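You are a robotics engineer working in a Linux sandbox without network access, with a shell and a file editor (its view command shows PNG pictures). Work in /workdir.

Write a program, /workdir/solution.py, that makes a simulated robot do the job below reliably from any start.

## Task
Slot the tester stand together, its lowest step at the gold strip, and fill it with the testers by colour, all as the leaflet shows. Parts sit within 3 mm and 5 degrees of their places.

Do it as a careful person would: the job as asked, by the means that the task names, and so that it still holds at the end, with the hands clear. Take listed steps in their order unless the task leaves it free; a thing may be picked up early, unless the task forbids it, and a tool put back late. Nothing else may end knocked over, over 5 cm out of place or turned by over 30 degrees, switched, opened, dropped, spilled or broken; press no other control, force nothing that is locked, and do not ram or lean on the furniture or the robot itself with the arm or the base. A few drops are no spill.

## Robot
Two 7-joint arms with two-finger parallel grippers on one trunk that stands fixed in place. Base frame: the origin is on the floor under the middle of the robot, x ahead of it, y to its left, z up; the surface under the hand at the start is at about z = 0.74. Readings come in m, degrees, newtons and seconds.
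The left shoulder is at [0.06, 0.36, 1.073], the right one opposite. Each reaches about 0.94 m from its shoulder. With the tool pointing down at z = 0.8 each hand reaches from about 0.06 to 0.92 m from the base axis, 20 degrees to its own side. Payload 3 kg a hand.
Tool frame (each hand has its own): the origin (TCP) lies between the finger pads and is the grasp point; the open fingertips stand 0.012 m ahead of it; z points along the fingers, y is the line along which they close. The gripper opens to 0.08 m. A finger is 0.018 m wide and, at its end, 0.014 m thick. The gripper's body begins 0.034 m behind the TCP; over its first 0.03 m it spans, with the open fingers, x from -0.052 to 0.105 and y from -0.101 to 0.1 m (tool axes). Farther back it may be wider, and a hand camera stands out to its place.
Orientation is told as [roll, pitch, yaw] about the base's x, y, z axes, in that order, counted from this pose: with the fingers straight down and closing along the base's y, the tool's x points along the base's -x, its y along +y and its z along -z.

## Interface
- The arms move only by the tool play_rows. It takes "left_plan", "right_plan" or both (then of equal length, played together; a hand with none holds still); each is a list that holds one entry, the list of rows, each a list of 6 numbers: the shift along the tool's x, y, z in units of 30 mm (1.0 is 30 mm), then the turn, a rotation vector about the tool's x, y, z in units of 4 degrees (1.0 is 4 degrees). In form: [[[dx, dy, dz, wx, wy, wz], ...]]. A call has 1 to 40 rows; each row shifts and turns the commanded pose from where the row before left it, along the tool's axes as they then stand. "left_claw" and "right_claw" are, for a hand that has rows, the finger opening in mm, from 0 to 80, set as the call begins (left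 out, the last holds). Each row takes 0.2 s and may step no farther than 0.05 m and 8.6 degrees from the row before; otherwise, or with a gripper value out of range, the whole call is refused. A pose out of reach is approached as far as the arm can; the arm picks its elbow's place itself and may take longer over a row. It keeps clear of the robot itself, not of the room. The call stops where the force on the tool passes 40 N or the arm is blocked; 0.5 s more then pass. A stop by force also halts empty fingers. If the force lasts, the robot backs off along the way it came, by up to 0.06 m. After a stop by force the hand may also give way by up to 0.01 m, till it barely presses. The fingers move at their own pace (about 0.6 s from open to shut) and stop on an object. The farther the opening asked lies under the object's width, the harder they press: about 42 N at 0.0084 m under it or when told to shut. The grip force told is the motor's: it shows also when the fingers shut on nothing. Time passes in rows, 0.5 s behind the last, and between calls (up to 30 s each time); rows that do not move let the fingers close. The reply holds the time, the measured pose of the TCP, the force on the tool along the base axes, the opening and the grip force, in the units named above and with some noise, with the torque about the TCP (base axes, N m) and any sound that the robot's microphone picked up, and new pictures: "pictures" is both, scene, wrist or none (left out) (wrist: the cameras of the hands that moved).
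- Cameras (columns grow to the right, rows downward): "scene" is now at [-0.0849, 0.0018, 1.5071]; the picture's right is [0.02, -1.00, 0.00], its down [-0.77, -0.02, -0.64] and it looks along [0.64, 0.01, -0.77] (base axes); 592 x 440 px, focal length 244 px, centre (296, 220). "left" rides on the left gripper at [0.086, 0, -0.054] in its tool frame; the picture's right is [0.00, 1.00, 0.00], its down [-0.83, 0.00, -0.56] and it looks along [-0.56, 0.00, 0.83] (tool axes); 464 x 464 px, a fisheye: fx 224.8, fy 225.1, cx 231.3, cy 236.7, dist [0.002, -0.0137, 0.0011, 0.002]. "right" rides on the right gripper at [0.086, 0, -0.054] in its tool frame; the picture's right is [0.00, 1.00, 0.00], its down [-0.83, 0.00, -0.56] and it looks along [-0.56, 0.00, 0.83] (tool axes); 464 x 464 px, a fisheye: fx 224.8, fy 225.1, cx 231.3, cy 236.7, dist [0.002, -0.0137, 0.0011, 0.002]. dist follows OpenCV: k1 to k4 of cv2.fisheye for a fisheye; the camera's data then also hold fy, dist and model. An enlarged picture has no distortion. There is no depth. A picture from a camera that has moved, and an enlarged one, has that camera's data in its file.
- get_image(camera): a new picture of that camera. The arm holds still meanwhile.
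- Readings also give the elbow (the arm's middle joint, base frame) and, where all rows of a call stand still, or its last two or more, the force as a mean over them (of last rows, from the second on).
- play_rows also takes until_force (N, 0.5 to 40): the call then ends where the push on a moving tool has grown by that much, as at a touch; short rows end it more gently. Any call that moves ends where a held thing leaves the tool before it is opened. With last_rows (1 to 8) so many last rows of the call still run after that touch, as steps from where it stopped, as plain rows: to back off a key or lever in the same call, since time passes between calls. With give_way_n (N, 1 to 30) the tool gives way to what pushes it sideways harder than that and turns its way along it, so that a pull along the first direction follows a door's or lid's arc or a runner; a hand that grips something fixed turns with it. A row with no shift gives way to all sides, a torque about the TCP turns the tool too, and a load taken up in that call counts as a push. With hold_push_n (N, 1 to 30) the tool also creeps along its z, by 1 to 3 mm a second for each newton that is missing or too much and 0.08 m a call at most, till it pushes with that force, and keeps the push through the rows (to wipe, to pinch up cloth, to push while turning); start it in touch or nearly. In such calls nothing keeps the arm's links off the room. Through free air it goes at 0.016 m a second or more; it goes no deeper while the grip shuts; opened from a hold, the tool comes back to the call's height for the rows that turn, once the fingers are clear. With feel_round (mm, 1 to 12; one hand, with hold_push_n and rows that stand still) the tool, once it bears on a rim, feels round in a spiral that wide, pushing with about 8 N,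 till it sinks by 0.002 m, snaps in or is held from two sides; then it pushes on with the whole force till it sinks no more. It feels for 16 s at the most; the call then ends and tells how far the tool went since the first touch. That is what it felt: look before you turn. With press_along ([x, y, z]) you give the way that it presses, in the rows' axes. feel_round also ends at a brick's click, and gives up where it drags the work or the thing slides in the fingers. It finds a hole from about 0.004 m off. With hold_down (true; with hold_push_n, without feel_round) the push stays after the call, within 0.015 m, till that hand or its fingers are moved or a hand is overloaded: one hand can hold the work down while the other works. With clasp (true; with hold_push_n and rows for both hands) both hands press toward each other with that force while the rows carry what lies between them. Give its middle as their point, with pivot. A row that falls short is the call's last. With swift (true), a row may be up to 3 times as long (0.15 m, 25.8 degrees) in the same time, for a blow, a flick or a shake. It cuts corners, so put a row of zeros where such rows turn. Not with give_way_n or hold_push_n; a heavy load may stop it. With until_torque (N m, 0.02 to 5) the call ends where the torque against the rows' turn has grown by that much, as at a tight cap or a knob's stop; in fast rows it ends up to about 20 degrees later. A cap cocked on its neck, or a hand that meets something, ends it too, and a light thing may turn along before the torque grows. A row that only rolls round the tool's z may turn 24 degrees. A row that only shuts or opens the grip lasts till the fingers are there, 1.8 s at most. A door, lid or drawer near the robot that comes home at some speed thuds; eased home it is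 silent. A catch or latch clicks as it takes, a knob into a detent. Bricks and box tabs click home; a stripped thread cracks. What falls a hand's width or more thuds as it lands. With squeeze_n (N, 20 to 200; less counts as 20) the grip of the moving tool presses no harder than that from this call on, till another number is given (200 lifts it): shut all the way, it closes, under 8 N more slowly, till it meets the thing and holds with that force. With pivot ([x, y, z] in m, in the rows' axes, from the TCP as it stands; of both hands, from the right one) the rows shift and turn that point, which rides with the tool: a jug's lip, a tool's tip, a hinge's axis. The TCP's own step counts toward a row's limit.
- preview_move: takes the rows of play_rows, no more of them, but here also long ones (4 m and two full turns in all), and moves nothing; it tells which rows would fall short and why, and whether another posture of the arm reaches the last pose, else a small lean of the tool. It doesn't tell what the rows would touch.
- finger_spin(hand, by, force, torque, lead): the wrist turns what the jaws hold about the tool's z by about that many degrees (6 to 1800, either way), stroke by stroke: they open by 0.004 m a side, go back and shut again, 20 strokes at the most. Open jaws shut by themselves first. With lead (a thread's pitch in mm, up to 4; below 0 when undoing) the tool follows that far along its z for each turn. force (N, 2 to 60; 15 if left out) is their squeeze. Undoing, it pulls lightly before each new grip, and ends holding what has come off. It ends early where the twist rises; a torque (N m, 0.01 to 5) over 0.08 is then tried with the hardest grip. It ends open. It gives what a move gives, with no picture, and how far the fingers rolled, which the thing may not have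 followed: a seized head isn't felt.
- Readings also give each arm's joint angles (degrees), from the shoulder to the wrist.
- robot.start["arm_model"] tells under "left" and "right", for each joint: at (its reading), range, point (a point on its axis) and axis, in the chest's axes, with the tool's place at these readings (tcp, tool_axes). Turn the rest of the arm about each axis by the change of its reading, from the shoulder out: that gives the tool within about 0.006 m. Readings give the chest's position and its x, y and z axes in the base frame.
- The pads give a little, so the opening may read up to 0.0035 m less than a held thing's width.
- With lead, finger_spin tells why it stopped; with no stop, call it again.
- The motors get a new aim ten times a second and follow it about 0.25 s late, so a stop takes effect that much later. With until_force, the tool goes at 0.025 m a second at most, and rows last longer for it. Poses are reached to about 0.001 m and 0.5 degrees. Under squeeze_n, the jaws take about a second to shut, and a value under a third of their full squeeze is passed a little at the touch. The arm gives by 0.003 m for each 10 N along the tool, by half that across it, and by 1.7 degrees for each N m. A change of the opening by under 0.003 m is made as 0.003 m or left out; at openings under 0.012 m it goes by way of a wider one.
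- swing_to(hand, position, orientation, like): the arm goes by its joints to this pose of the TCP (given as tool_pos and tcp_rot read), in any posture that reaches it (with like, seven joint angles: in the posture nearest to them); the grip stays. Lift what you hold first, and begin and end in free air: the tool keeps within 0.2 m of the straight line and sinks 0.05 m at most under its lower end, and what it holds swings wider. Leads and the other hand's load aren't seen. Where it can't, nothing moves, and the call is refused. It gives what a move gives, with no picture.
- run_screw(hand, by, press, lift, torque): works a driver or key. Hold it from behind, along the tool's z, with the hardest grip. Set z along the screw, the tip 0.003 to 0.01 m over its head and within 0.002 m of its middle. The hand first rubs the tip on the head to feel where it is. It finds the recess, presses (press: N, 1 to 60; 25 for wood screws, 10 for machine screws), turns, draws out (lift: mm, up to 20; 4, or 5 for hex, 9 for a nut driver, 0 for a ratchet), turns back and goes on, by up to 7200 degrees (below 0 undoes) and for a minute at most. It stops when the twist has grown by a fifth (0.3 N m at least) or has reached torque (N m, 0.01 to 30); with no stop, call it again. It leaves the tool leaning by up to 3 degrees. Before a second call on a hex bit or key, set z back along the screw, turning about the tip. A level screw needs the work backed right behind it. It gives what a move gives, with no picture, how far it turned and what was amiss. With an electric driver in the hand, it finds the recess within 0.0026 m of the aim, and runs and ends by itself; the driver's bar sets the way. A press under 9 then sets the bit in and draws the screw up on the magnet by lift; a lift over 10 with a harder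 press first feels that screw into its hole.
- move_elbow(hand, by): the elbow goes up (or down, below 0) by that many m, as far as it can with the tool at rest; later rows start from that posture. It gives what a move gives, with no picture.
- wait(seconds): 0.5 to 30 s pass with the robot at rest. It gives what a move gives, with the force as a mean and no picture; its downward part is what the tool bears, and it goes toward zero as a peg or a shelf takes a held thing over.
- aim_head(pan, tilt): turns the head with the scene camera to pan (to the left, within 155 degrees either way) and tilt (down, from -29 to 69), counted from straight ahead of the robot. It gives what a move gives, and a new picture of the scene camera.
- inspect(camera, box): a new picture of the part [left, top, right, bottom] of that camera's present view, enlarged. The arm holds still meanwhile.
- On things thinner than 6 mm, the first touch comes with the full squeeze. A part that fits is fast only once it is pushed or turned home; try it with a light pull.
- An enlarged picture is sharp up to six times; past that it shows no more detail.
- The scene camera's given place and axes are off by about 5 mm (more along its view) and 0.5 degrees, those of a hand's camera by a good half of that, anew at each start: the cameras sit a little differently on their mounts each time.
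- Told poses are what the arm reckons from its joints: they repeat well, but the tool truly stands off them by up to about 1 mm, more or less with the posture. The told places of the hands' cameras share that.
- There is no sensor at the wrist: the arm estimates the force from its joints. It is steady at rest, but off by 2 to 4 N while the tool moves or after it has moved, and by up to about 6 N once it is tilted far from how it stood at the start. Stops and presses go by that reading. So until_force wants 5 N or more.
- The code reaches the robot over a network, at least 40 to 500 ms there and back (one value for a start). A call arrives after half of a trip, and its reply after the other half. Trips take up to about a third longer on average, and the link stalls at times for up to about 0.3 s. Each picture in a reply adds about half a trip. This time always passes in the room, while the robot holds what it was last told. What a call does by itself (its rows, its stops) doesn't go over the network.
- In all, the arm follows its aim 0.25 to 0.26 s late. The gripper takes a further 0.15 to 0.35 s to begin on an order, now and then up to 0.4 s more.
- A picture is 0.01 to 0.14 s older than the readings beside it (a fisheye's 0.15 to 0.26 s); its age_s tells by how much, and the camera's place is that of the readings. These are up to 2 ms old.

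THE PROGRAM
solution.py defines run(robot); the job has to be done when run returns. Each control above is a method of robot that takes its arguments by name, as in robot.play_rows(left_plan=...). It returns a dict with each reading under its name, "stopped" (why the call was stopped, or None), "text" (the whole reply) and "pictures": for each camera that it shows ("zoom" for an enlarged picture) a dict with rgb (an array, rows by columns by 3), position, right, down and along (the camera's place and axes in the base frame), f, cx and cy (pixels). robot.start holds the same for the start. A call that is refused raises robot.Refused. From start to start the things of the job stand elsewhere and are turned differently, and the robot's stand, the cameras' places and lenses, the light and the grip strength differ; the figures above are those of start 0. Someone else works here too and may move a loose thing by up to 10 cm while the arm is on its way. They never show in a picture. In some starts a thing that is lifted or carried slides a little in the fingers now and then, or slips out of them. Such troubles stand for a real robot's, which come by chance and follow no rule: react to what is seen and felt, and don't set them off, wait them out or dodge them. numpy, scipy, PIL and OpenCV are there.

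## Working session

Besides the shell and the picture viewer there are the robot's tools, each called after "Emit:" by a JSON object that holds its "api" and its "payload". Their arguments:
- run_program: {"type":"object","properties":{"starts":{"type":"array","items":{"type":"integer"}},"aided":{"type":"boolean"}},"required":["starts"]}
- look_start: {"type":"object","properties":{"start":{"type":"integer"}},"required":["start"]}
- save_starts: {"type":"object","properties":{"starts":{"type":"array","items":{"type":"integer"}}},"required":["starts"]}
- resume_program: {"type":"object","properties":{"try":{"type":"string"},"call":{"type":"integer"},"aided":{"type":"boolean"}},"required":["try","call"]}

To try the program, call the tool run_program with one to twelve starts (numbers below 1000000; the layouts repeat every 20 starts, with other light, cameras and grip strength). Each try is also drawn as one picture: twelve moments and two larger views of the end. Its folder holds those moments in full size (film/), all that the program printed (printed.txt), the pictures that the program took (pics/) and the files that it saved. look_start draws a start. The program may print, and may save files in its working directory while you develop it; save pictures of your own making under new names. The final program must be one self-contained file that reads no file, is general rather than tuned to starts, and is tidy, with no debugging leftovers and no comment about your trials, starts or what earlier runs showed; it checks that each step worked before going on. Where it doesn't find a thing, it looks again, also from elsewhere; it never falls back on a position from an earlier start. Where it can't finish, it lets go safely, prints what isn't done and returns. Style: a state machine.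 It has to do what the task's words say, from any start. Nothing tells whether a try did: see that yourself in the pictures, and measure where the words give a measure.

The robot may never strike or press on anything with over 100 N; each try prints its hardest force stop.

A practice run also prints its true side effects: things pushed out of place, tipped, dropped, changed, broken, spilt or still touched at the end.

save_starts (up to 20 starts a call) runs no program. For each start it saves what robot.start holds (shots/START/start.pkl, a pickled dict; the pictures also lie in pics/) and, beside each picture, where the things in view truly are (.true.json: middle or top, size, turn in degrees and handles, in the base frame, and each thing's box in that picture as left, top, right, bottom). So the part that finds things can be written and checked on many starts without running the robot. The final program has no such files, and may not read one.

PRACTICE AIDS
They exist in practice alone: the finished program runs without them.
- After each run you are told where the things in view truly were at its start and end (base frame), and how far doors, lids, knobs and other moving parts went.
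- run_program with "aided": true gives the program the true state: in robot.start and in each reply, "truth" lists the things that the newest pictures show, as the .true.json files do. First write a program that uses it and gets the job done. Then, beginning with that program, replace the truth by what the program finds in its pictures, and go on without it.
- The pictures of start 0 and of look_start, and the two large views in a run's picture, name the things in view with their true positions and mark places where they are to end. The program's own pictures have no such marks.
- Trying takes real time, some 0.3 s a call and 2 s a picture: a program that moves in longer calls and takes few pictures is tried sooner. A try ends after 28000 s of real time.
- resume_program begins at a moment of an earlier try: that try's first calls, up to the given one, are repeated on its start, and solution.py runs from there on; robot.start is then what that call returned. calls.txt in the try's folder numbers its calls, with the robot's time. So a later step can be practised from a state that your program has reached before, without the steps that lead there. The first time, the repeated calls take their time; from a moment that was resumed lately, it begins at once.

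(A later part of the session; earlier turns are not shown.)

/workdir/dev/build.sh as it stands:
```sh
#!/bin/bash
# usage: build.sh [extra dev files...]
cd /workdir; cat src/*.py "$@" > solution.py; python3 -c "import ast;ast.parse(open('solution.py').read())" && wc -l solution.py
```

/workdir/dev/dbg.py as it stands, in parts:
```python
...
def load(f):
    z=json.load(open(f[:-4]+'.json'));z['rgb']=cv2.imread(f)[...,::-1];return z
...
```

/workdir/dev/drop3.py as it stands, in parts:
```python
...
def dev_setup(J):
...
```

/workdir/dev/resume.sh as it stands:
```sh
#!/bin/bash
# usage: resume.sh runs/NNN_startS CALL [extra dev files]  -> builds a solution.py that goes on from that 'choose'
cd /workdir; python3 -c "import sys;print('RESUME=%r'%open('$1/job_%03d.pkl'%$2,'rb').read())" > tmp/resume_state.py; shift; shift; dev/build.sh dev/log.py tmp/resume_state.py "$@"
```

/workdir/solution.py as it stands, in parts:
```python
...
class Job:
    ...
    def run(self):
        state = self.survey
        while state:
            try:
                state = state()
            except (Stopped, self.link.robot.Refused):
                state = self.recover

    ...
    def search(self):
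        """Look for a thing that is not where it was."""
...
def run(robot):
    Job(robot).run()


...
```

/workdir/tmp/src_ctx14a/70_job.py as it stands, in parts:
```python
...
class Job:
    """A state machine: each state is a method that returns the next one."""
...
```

```bash
cd /workdir; grep -v "      fit" runs/048_start320/log.txt | cut -c1-200 | sed -n '10,120p'
```

```text
156.9 #73    LOOK right 73
159.7 #74     swing r 0  [ 359.8 -599.7 1129.9] [ -0.1 -28.   71.9] F [ 0.7  0.2 -0.3] gap 0.0  
160.9 #76    SIDE scene 76 f 1152
160.9 #76    SEATED right cheek q 0.07 h 1.1
160.9 #76    DROPPED right cheek True [ 646.  -182.2  770.5  -88.9  -15.5   15.2]
160.9 #76 STATE choose
160.9 #76 STATE choose
160.9 #76 STATE choose
160.9 #76 STATE choose
160.9 #76 STATE take right cheek right turn 0 grip [19] seating False
192.1 #77     swing r 0  [ 613.9 -453.  1028.8] [12.4 -0.5 86.1] F [-0.2  0.2 -1. ] gap 0.0  
194.3 #78     swing r 0  [685.4 -34.2 859.5] [  0.1  25.  109.4] F [-1.7 -2.   0.3] gap 0.0  
196.0 #79     play_ r 3 {'right_claw': 44.0} [685.1 -34.5 859.8] [ -0.3  25.1 109.7] F [ 0.6 -1.5  0.1] gap 44.1  
196.0 #79    LOOK right 79
197.6 #80     play_ r 3  [685.9 -33.5 818.8] [ -0.3  25.1 109.6] F [ 0.2 -1.3  0.2] gap 44.1  
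199.7 #81     play_ r 1 {'until_force': 10} [685.7 -33.6 782.2] [ -0.2  25.1 109.7] F [-0.9  0.2  0.8] gap 44.1  
200.9 #82     play_ r 1 {'right_claw': 0.0} [685.7 -33.6 782.3] [ -0.4  25.1 109.6] F [-0.9 -0.1  0.7] gap 29.4  
202.3 #83     play_ r 3  [685.7 -33.8 807.7] [ -0.4  24.9 109.6] F [ 0.  -1.3 -2.1] gap 29.4  
202.3 #83 STATE lay_down
204.4 #84     play_ r 5  [ 684.8  -34.4 1024.3] [ -0.2  24.9 109.7] F [ 0.4 -0.7 -2.5] gap 29.4  
206.5 #85     swing r 0  [ 724.3 -298.7  972.9] [ 21.2 -15.4  92.3] F [ 0.8  2.6 -0.6] gap 29.4  
208.3 #86     swing r 0  [ 706.9 -562.  1025.6] [  0.5 -64.6  89.7] F [-0.4  2.8  1.2] gap 29.4  
209.4 #87     play_ r 2  [ 707.3 -561.5 1024.8] [  0.1 -64.6  90.1] F [-1.5  3.1  1.9] gap 29.4  
209.4 #87    LOOK right 87
211.7 #88     play_ r 6  [ 707.2 -561.2  900.1] [ -0.3 -64.8  89.6] F [-0.7  3.1  1.8] gap 29.4  
213.7 #89     play_ r 1 {'until_force': 9} [ 707.8 -561.2  880.9] [  0.3 -64.8  89.1] F [1.3 3.  4.4] gap 29.4 STOP the force on the tool changed by as much as was asked 
214.9 #90     play_ r 1 {'right_claw': 36.0} [ 707.8 -561.1  880.9] [  0.3 -64.8  89.1] F [1.4 3.1 4.4] gap 36.4  
216.2 #91     play_ r 3  [ 707.3 -561.7  935. ] [  0.3 -64.8  89. ] F [0.3 2.4 2.7] gap 36.4  
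216.2 #91 STATE choose
216.2 #91 STATE take right cheek right turn 0 grip [0] seating True
217.7 #92     play_ r 2  [ 707.  -560.8  999.9] [  0.3 -64.8  89.1] F [-0.2  3.3  2.4] gap 36.4  
220.8 #93     swing r 0  [ 651.3 -550.4  975.4] [ -0.2 -19.9   0. ] F [-1.2  0.1  0.1] gap 36.4  
222.5 #94     play_ r 5 {'right_claw': 26.0} [ 651.2 -549.7  878.7] [ -0.2 -19.9   0.1] F [-1.3  0.9  0.9] gap 26.4  
222.5 #94    LOOK right 94
223.8 #95     play_ r 2  [ 651.7 -548.   854.5] [ -0.2 -20.   -0.4] F [ 0.1 -1.2  0.6] gap 26.4  
225.9 #96     play_ r 1 {'until_force': 10} [ 651.9 -548.6  818.1] [ -0.2 -19.9  -0.4] F [-0.8 -0.4  0.3] gap 26.4  
227.2 #97     play_ r 1 {'right_claw': 0.0} [ 651.7 -548.7  817.9] [ -0.2 -19.9  -0.4] F [-0.7  0.   0.3] gap 8.7  
228.5 #98     play_ r 3  [ 651.3 -547.8  842.9] [ -0.2 -19.9  -0.4] F [-0.1 -0.9 -2.7] gap 8.9  
228.5 #98 STATE put right cheek right turn 0 grip [0] seating True
229.9 #99     play_ r 3  [ 651.  -548.6  973.9] [ -0.1 -19.8  -0.5] F [-1.  -0.1 -2.2] gap 8.9  
232.8 #100     swing r 0  [699.2  -3.3 975.3] [  0.  -20.   82.7] F [-0.1 -0.3 -1.3] gap 8.7  
234.7 #101     play_ r 2  [698.3  -2.3 974.7] [  0.  -19.9  82.7] F [-0.3  0.1 -1. ] gap 8.7  
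234.7 #101    LOOK right 101
236.1 #103    SIDE scene 103 f 902
239.1 #104     play_ r 5  [699.3  -3.4 877.9] [  0.  -19.9  82.7] F [0.2 0.5 0. ] gap 8.7  
240.6 #105     play_ r 1 {'until_force': 9} [699.3  -2.8 858.2] [  0.  -19.9  82.6] F [-0.9  0.1 -1.2] gap 8.7  
241.7 #106     play_ r 2  [699.4  -2.7 858.5] [ -0.1 -19.9  82.7] F [-1.   0.  -1.1] gap 8.9  
241.7 #106    LOOK right 106
243.1 #108    SIDE scene 108 f 1173
245.3 #109     play_ r 2  [699.6  -5.1 857.7] [ -0.2 -23.8  82.7] F [ 0.5  0.8 -2.1] gap 8.7  
247.4 #110     play_ r 4 {'until_force': 9} [699.9  -3.2 829.9] [ -0.2 -19.9  82.8] F [-1.7  0.4  2.5] gap 8.7  
248.5 #111     play_ r 2  [699.9  -3.2 829.9] [ -0.2 -19.9  82.8] F [-1.3  0.5  2.1] gap 8.7  
248.5 #111    LOOK right 111
249.7 #113    SIDE scene 113 f 1261
249.7 #113    SLIDE right cheek r True end-home [0.3 0.2 0.1] miss -0.2 fails 3
252.5 #114     play_ r 1 {'right_claw': 17.0} [700.   -3.3 829.9] [ -0.2 -19.9  82.7] F [-0.7 -0.8 -0.6] gap 16.6  
252.5 #114 STATE check
254.1 #115     play_ r 5  [699.7  -3.  882. ] [ -0.2 -19.9  82.8] F [ 0.  -0.2  0.4] gap 16.6  
254.1 #115    LOOK right 115
255.6 #117    SIDE scene 117 f 1261
255.6 #117    SEATED right cheek q 0.79 h 0.9
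255.6 #117 STATE choose
255.6 #117 STATE take header sign right turn 180 grip [0] seating False
257.4 #118     play_ r 1  [699.6  -3.8 900. ] [ -0.2 -19.9  82.7] F [-1.6 -0.1  0.1] gap 16.6  
260.9 #119     swing r 0  [ 687.6 -341.5  899.9] [ -0.2 -20.  179.6] F [0.4 0.  0.4] gap 16.6  
262.1 #120     play_ r 3 {'right_claw': 24.0} [ 687.8 -341.   886.1] [ -0.1 -20.  179.5] F [ 0.5 -0.1 -1. ] gap 23.7  
262.1 #120    LOOK right 120
263.6 #121     play_ r 2  [ 688.2 -340.9  870.9] [ -0.1 -20.  179.5] F [ 0.2 -0.1  0.7] gap 23.7  
265.7 #122     play_ r 1 {'until_force': 10} [ 688.4 -341.8  835.2] [ -0.1 -20.  179.5] F [ 0.4 -0.2  0.2] gap 23.7  
267.0 #123     play_ r 1 {'right_claw': 0.0} [ 688.3 -342.   835.2] [ -0.1 -20.  179.5] F [ 0.4 -0.3  0.4] gap 5.8  
268.2 #124     play_ r 3  [ 687.7 -341.2  859.5] [ -0.1 -19.9 179.5] F [-0.2  0.4 -1.8] gap 5.8  
268.2 #124 STATE choose
268.2 #124 STATE hand_over
269.9 #125     play_ r 4  [ 687.8 -340.9  996.3] [ -0.1 -19.7 179.5] F [0.3 0.2 1.1] gap 0.0 STOP the held thing left the tool 
269.9 #125 STATE recover
271.6 #126 STATE failed cross brace
271.6 #126 STATE choose
271.6 #126 STATE search
272.5 #127     play_ l 1  [ 360.   599.5 1130. ] [  0.1 -27.9 -72.1] F [0.1 0.2 1. ] gap 80.0  
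273.4 #128     play_ r 1  [ 688.1 -341.3 1009.2] [ -0.1 -19.8 179.5] F [ 0.4  0.2 -0.1] gap 0.0  
279.6 #129     swing r 0  [ 650.1 -248.4 1005.6] [  0.2  10.1 -47.3] F [ 0.3 -0.8 -0.4] gap 0.0  
280.7 #130     play_ r 2  [ 650.2 -248.5 1005.6] [  0.2  10.1 -47.2] F [ 0.2 -1.  -0.4] gap 0.0  
280.7 #130    LOOK right 130
284.2 #131     swing r 0  [ 648.8 -431.3 1005.5] [-0.1 10.  51.2] F [ 0.  -0.4 -1.2] gap 0.0  
285.3 #132     play_ r 2  [ 648.8 -431.2 1005.5] [-0.1 10.  51.1] F [ 0.  -0.3 -1.2] gap 0.0  
285.3 #132    LOOK right 132
288.1 #133     swing r 0  [ 360.1 -600.  1130.2] [ -0.2 -27.9  72.1] F [-0.8  0.   0.1] gap 0.0  
289.2 #135    SIDE scene 135 f 1144
289.2 #135    SEATED header sign q 0.25 h -3.0
289.2 #135    DROPPED header sign True [ 676.4 -341.6  767.8   -4.  -138.6  110.4]
289.2 #135 STATE choose
289.2 #135 STATE failed cross brace
289.2 #135 STATE choose
289.2 #135 STATE failed cross brace
289.2 #135 STATE choose
289.2 #135 STATE failed cross brace
289.2 #135 STATE choose
289.2 #135 STATE failed cross brace
289.2 #135 STATE choose
289.2 #135 STATE failed cross brace
289.2 #135 STATE choose
289.2 #135 STATE failed cross brace
289.2 #135 STATE choose
289.2 #135 STATE failed cross brace
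289.2 #135 STATE choose
289.2 #135 STATE failed cross brace
289.2 #135 STATE choose
289.2 #135 STATE failed cross brace
289.2 #135 STATE choose
289.2 #135 STATE failed cross brace
289.2 #135 STATE choose
```

View /workdir/runs/048_start320/film.png

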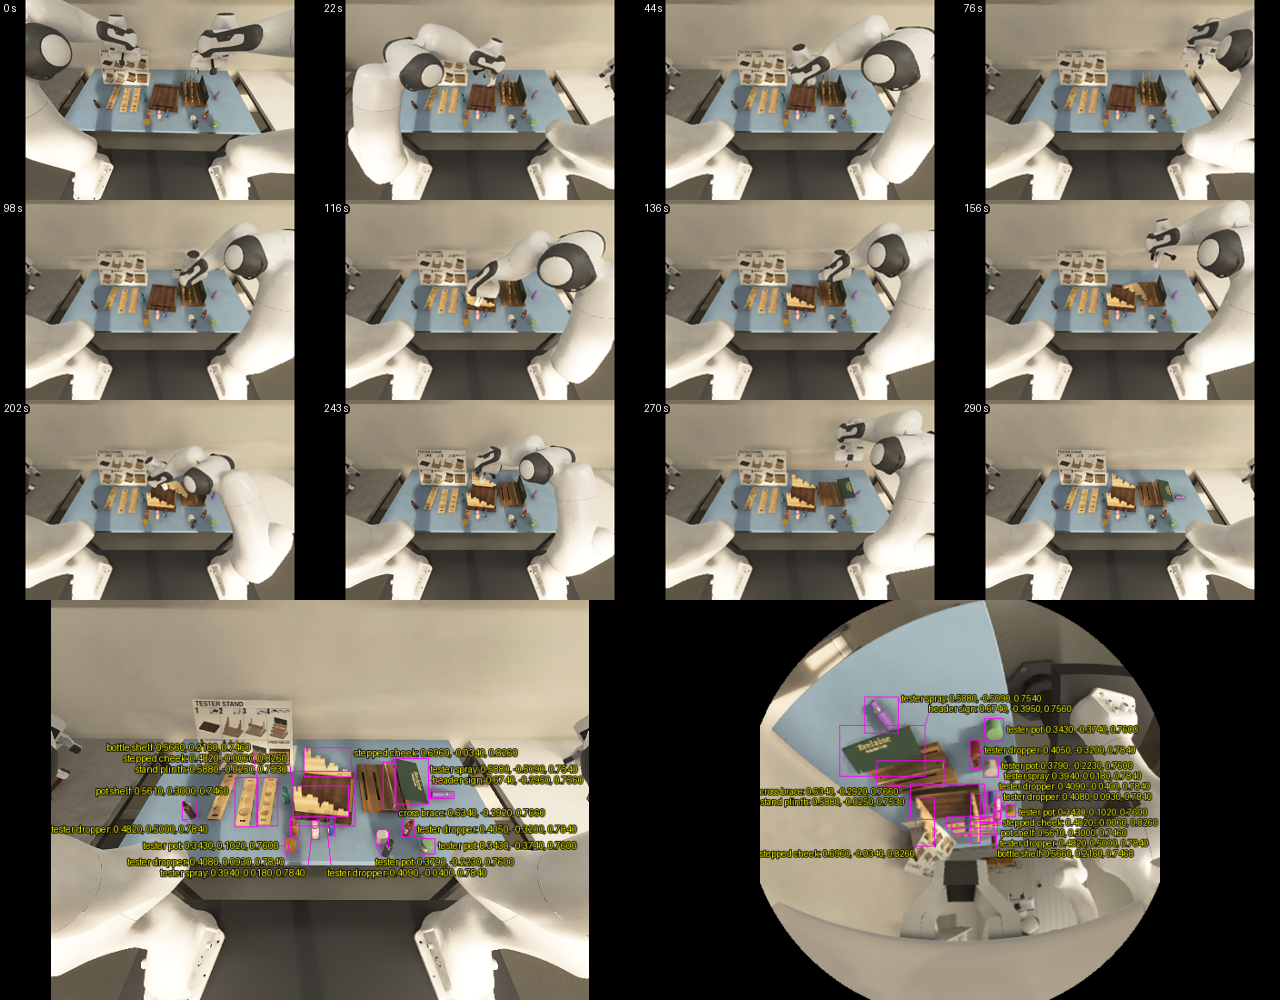

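```bash
cd /workdir; cat tmp/slips.py; python3 - <<'E'
import glob,re,collections
rows=[];n=0;starts=collections.Counter()
for d in sorted(glob.glob('runs/0*_start*')):
    try: t=open(d+'/log.txt').read().split('\n'); sol=open(d+'/solution.py').read()
    except: continue
    if 'dev_setup(J' in sol.split('def run(robot):')[-1][200:] or 'def dev_setup' in sol or 'RESUME=' in sol: continue
    if int(d[5:8])<19: continue
    n+=1; cur='';st=''
    for l in t:
        m=re.search(r'STATE (take|put|hand_over|lay_down|check) ?(\w+ \w+)?',l)
        if m:
            st=m.group(1)
            if m.group(2): cur=m.group(2)
        if 'left the tool' in l: rows.append((d[5:],cur,st,l.split()[2],l.split()[4]))
print(n,len(rows))
for r in rows: print(*r)
E
```

```text
import glob,re,os
for d in sorted(glob.glob('/workdir/runs/0*')):
    if not os.path.exists(d+'/log.txt'): continue
    T=open(d+'/log.txt').read()
    if 'DROP ' in T.replace('DROPPER',''): continue
    Ls=T.split('\n'); last=None; name=''; tg=None; seq=[]
    for l in Ls:
        m=re.match(r' *([\d.]+) #(\d+) +(.*)',l)
        if not m: continue
        t=float(m[1]); s=m[3]
        if s.startswith('STATE take'): name=' '.join(s.split()[2:4])
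        if s.startswith('STATE hand_over'): name='HO'
        if re.search(r"claw': 0.0",s): tg=t; seq=[]
        elif s.startswith(('play_','swing')): seq.append(s.split()[0][0])
        big=False
        if s.startswith('SLID '):
            v=[float(x) for x in re.findall(r'-?\d+\.\d*',s)]; big=max(map(abs,v[:3]))>9
        if ('left the tool' in s or big) and tg: print(os.path.basename(d),m[2],name,'%.1f s'%(t-tg),''.join(seq),s[:75] if big else re.sub(r' F.*gap',' gap',s)[:70])
96 24
019_start100 pot shelf put play_ 4
022_start112 pot shelf put play_ 3
022_start112 green pot put play_ 4
022_start114 white pot put play_ 3
022_start114 white pot take play_ 3
022_start118 yellow pot put play_ 3
024_start146 cross brace put swing 0
030_start145 white pot put play_ 4
030_start145 green pot put play_ 3
030_start147 white pot take play_ 3
030_start158 cross brace take play_ 2
033_start145 blue dropper put play_ 3
033_start158 top shelf put swing 0
042_start310 left cheek put play_ 4
042_start311 green pot put play_ 4
042_start321 header sign hand_over play_ 3
042_start321 pot shelf put swing 0
046_start329 yellow pot put play_ 6
046_start335 cross brace take play_ 3
046_start336 pot shelf take play_ 3
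046_start336 pot shelf put play_ 1
046_start336 white pot lay_down play_ 4
047_start320 right cheek put swing 0
047_start329 pot shelf take play_ 3
```

```bash
cd /workdir; cat > dev/hook15.py <<'E'
HOOK_LEANS=(15,)
_choose=Job.choose
def choose(self):
    r=_choose(self)
    return self.finish if self.workplace is None else r
Job.choose=choose
E
grep -n "#5[0-4] " runs/046_start327/log.txt | grep -v fit | cut -c1-160; dev/resume.sh runs/046_start327 53 dev/hook15.py; python3 - <<'E'
import pickle
print(pickle.load(open('/workdir/runs/046_start327/job_053.pkl','rb'))['workplace'])
E
```

```text
106:117.9 #50     play_ l 3  [692.9 152.5 780.1] [   2.3   35.1 -103.2] F [ 6.7  2.4 18.6] gap 80.0  
107:119.3 #51     play_ l 3  [687.8 151.2 780.5] [   2.    35.  -103.5] F [ 5.9  1.2 16.8] gap 80.0  
108:121.5 #52     play_ l 6  [688.  151.8 799.4] [   1.9   35.1 -103.4] F [-0.5 -0.4  0.9] gap 80.0  
109:123.3 #53     play_ l 5  [688.4 151.6 900.1] [   1.9   35.2 -103.3] F [ 0.4 -1.   0.9] gap 80.0  
110:123.3 #53    LOOK left 53
137:123.3 #53 STATE choose
138:123.3 #53 STATE draw_plinth
139:123.3 #53 STATE choose
140:123.3 #53 STATE choose
141:123.3 #53 STATE draw_plinth
142:123.3 #53 STATE choose
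143:123.3 #53 STATE choose
144:123.3 #53 STATE draw_plinth
145:123.3 #53 STATE choose
146:123.3 #53 STATE choose
147:123.3 #53 STATE draw_plinth
148:123.3 #53 STATE choose
149:123.3 #53 STATE choose
150:123.3 #53 STATE draw_plinth
151:123.3 #53 STATE choose
152:123.3 #53 STATE choose
153:123.3 #53 STATE draw_plinth
154:123.3 #53 STATE choose
155:123.3 #53 STATE choose
156:123.3 #53 STATE draw_plinth
157:123.3 #53 STATE choose
158:123.3 #53 STATE choose
159:123.3 #53 STATE draw_plinth
160:123.3 #53 STATE choose
161:123.3 #53 STATE choose
162:123.3 #53 STATE draw_plinth
163:123.3 #53 STATE choose
164:123.3 #53 STATE choose
165:123.3 #53 STATE draw_plinth
166:123.3 #53 STATE choose
167:123.3 #53 STATE choose
168:123.3 #53 STATE draw_plinth
169:123.3 #53 STATE choose
170:123.3 #53 STATE choose
171:123.3 #53 STATE draw_plinth
172:123.3 #53 STATE choose
173:123.3 #53 STATE choose
174:123.3 #53 STATE finish
175:156.9 #54     swing l 0  [ 359.6  600.  1130.2] [  0.2 -28.1 -72. ] F [ 0.2 -0.8 -0.3] gap 80.0  
176:156.9 #54 STATE report
2257 solution.py
[[-2.62540414e-01  9.64920997e-01  8.71020818e-10  6.80300557e+02]
 [-9.64920997e-01 -2.62540414e-01  1.84936166e-10  5.24028571e+01]
 [ 4.07126956e-10 -7.91913059e-10  1.00000000e+00  7.66000000e+02]
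 [ 0.00000000e+00  0.00000000e+00  0.00000000e+00  1.00000000e+00]]
```

Emit:
{"api": "resume_program", "payload": {"try": "runs/046_start327", "call": 53, "aided": true}}

```text
start 327: the program ran to its end; ended at 175 s after 30 calls; force stops 0; side effects: none; picture: runs/049_start327/film.png
truly, at the start (base frame, m): stand plinth middle [0.738, 0.064, 0.753], turned -105.0 degrees; stepped cheek middle [0.807, -0.163, 0.82], turned -4.0 degrees; stepped cheek middle [0.803, -0.213, 0.82], turned -4.0 degrees; cross brace middle [0.8, -0.262, 0.766], turned -4.0 degrees; header sign middle [0.796, -0.312, 0.801], turned -4.0 degrees; tester pot middle [0.512, -0.166, 0.76], turned -174.0 degrees; tester pot middle [0.62, 0.466, 0.76], turned 97.0 degrees; tester pot middle [0.597, -0.199, 0.76], turned 18.0 degrees; pot shelf middle [0.695, 0.359, 0.746], turned 3.0 degrees; tester dropper middle [0.515, 0.023, 0.784], turned 33.0 degrees; tester dropper middle [0.479, -0.316, 0.784], turned -100.0 degrees; tester dropper middle [0.5, 0.399, 0.784], turned -58.0 degrees; tester dropper middle [0.499, -0.058, 0.784], turned 74.0 degrees; bottle shelf middle [0.719, 0.279, 0.746], turned -2.0 degrees; tester spray middle [0.481, 0.275, 0.784], turned 23.0 degrees; tester spray middle [0.496, 0.189, 0.784], turned 140.0 degrees
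truly, at the end (base frame, m): stand plinth middle [0.681, 0.052, 0.753], turned -104.0 degrees; stepped cheek middle [0.807, -0.163, 0.82], turned -4.0 degrees; stepped cheek middle [0.803, -0.213, 0.82], turned -4.0 degrees; cross brace middle [0.8, -0.262, 0.766], turned -4.0 degrees; header sign middle [0.796, -0.312, 0.801], turned -4.0 degrees; tester pot middle [0.512, -0.166, 0.76], turned -174.0 degrees; tester pot middle [0.62, 0.466, 0.76], turned 97.0 degrees; tester pot middle [0.597, -0.199, 0.76], turned 18.0 degrees; pot shelf middle [0.695, 0.359, 0.746], turned 3.0 degrees; tester dropper middle [0.515, 0.023, 0.784], turned 33.0 degrees; tester dropper middle [0.479, -0.316, 0.784], turned -100.0 degrees; tester dropper middle [0.5, 0.399, 0.784], turned -58.0 degrees; tester dropper middle [0.499, -0.058, 0.784], turned 74.0 degrees; bottle shelf middle [0.719, 0.279, 0.746], turned -2.0 degrees; tester spray middle [0.481, 0.275, 0.784], turned 23.0 degrees; tester spray middle [0.496, 0.189, 0.784], turned 140.0 degrees
Not done: left cheek, right cheek, cross brace, pot shelf, middle shelf, top shelf, header sign, pink spray, purple spray, teal spray, black spray, brown dropper, red dropper, orange dropper, blue dropper, white pot, yellow pot, green pot
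```

```bash
cd /workdir; dev/build.sh dev/log.py; cp -r src tmp/src_ctx14b
```

```text
2250 solution.py
```

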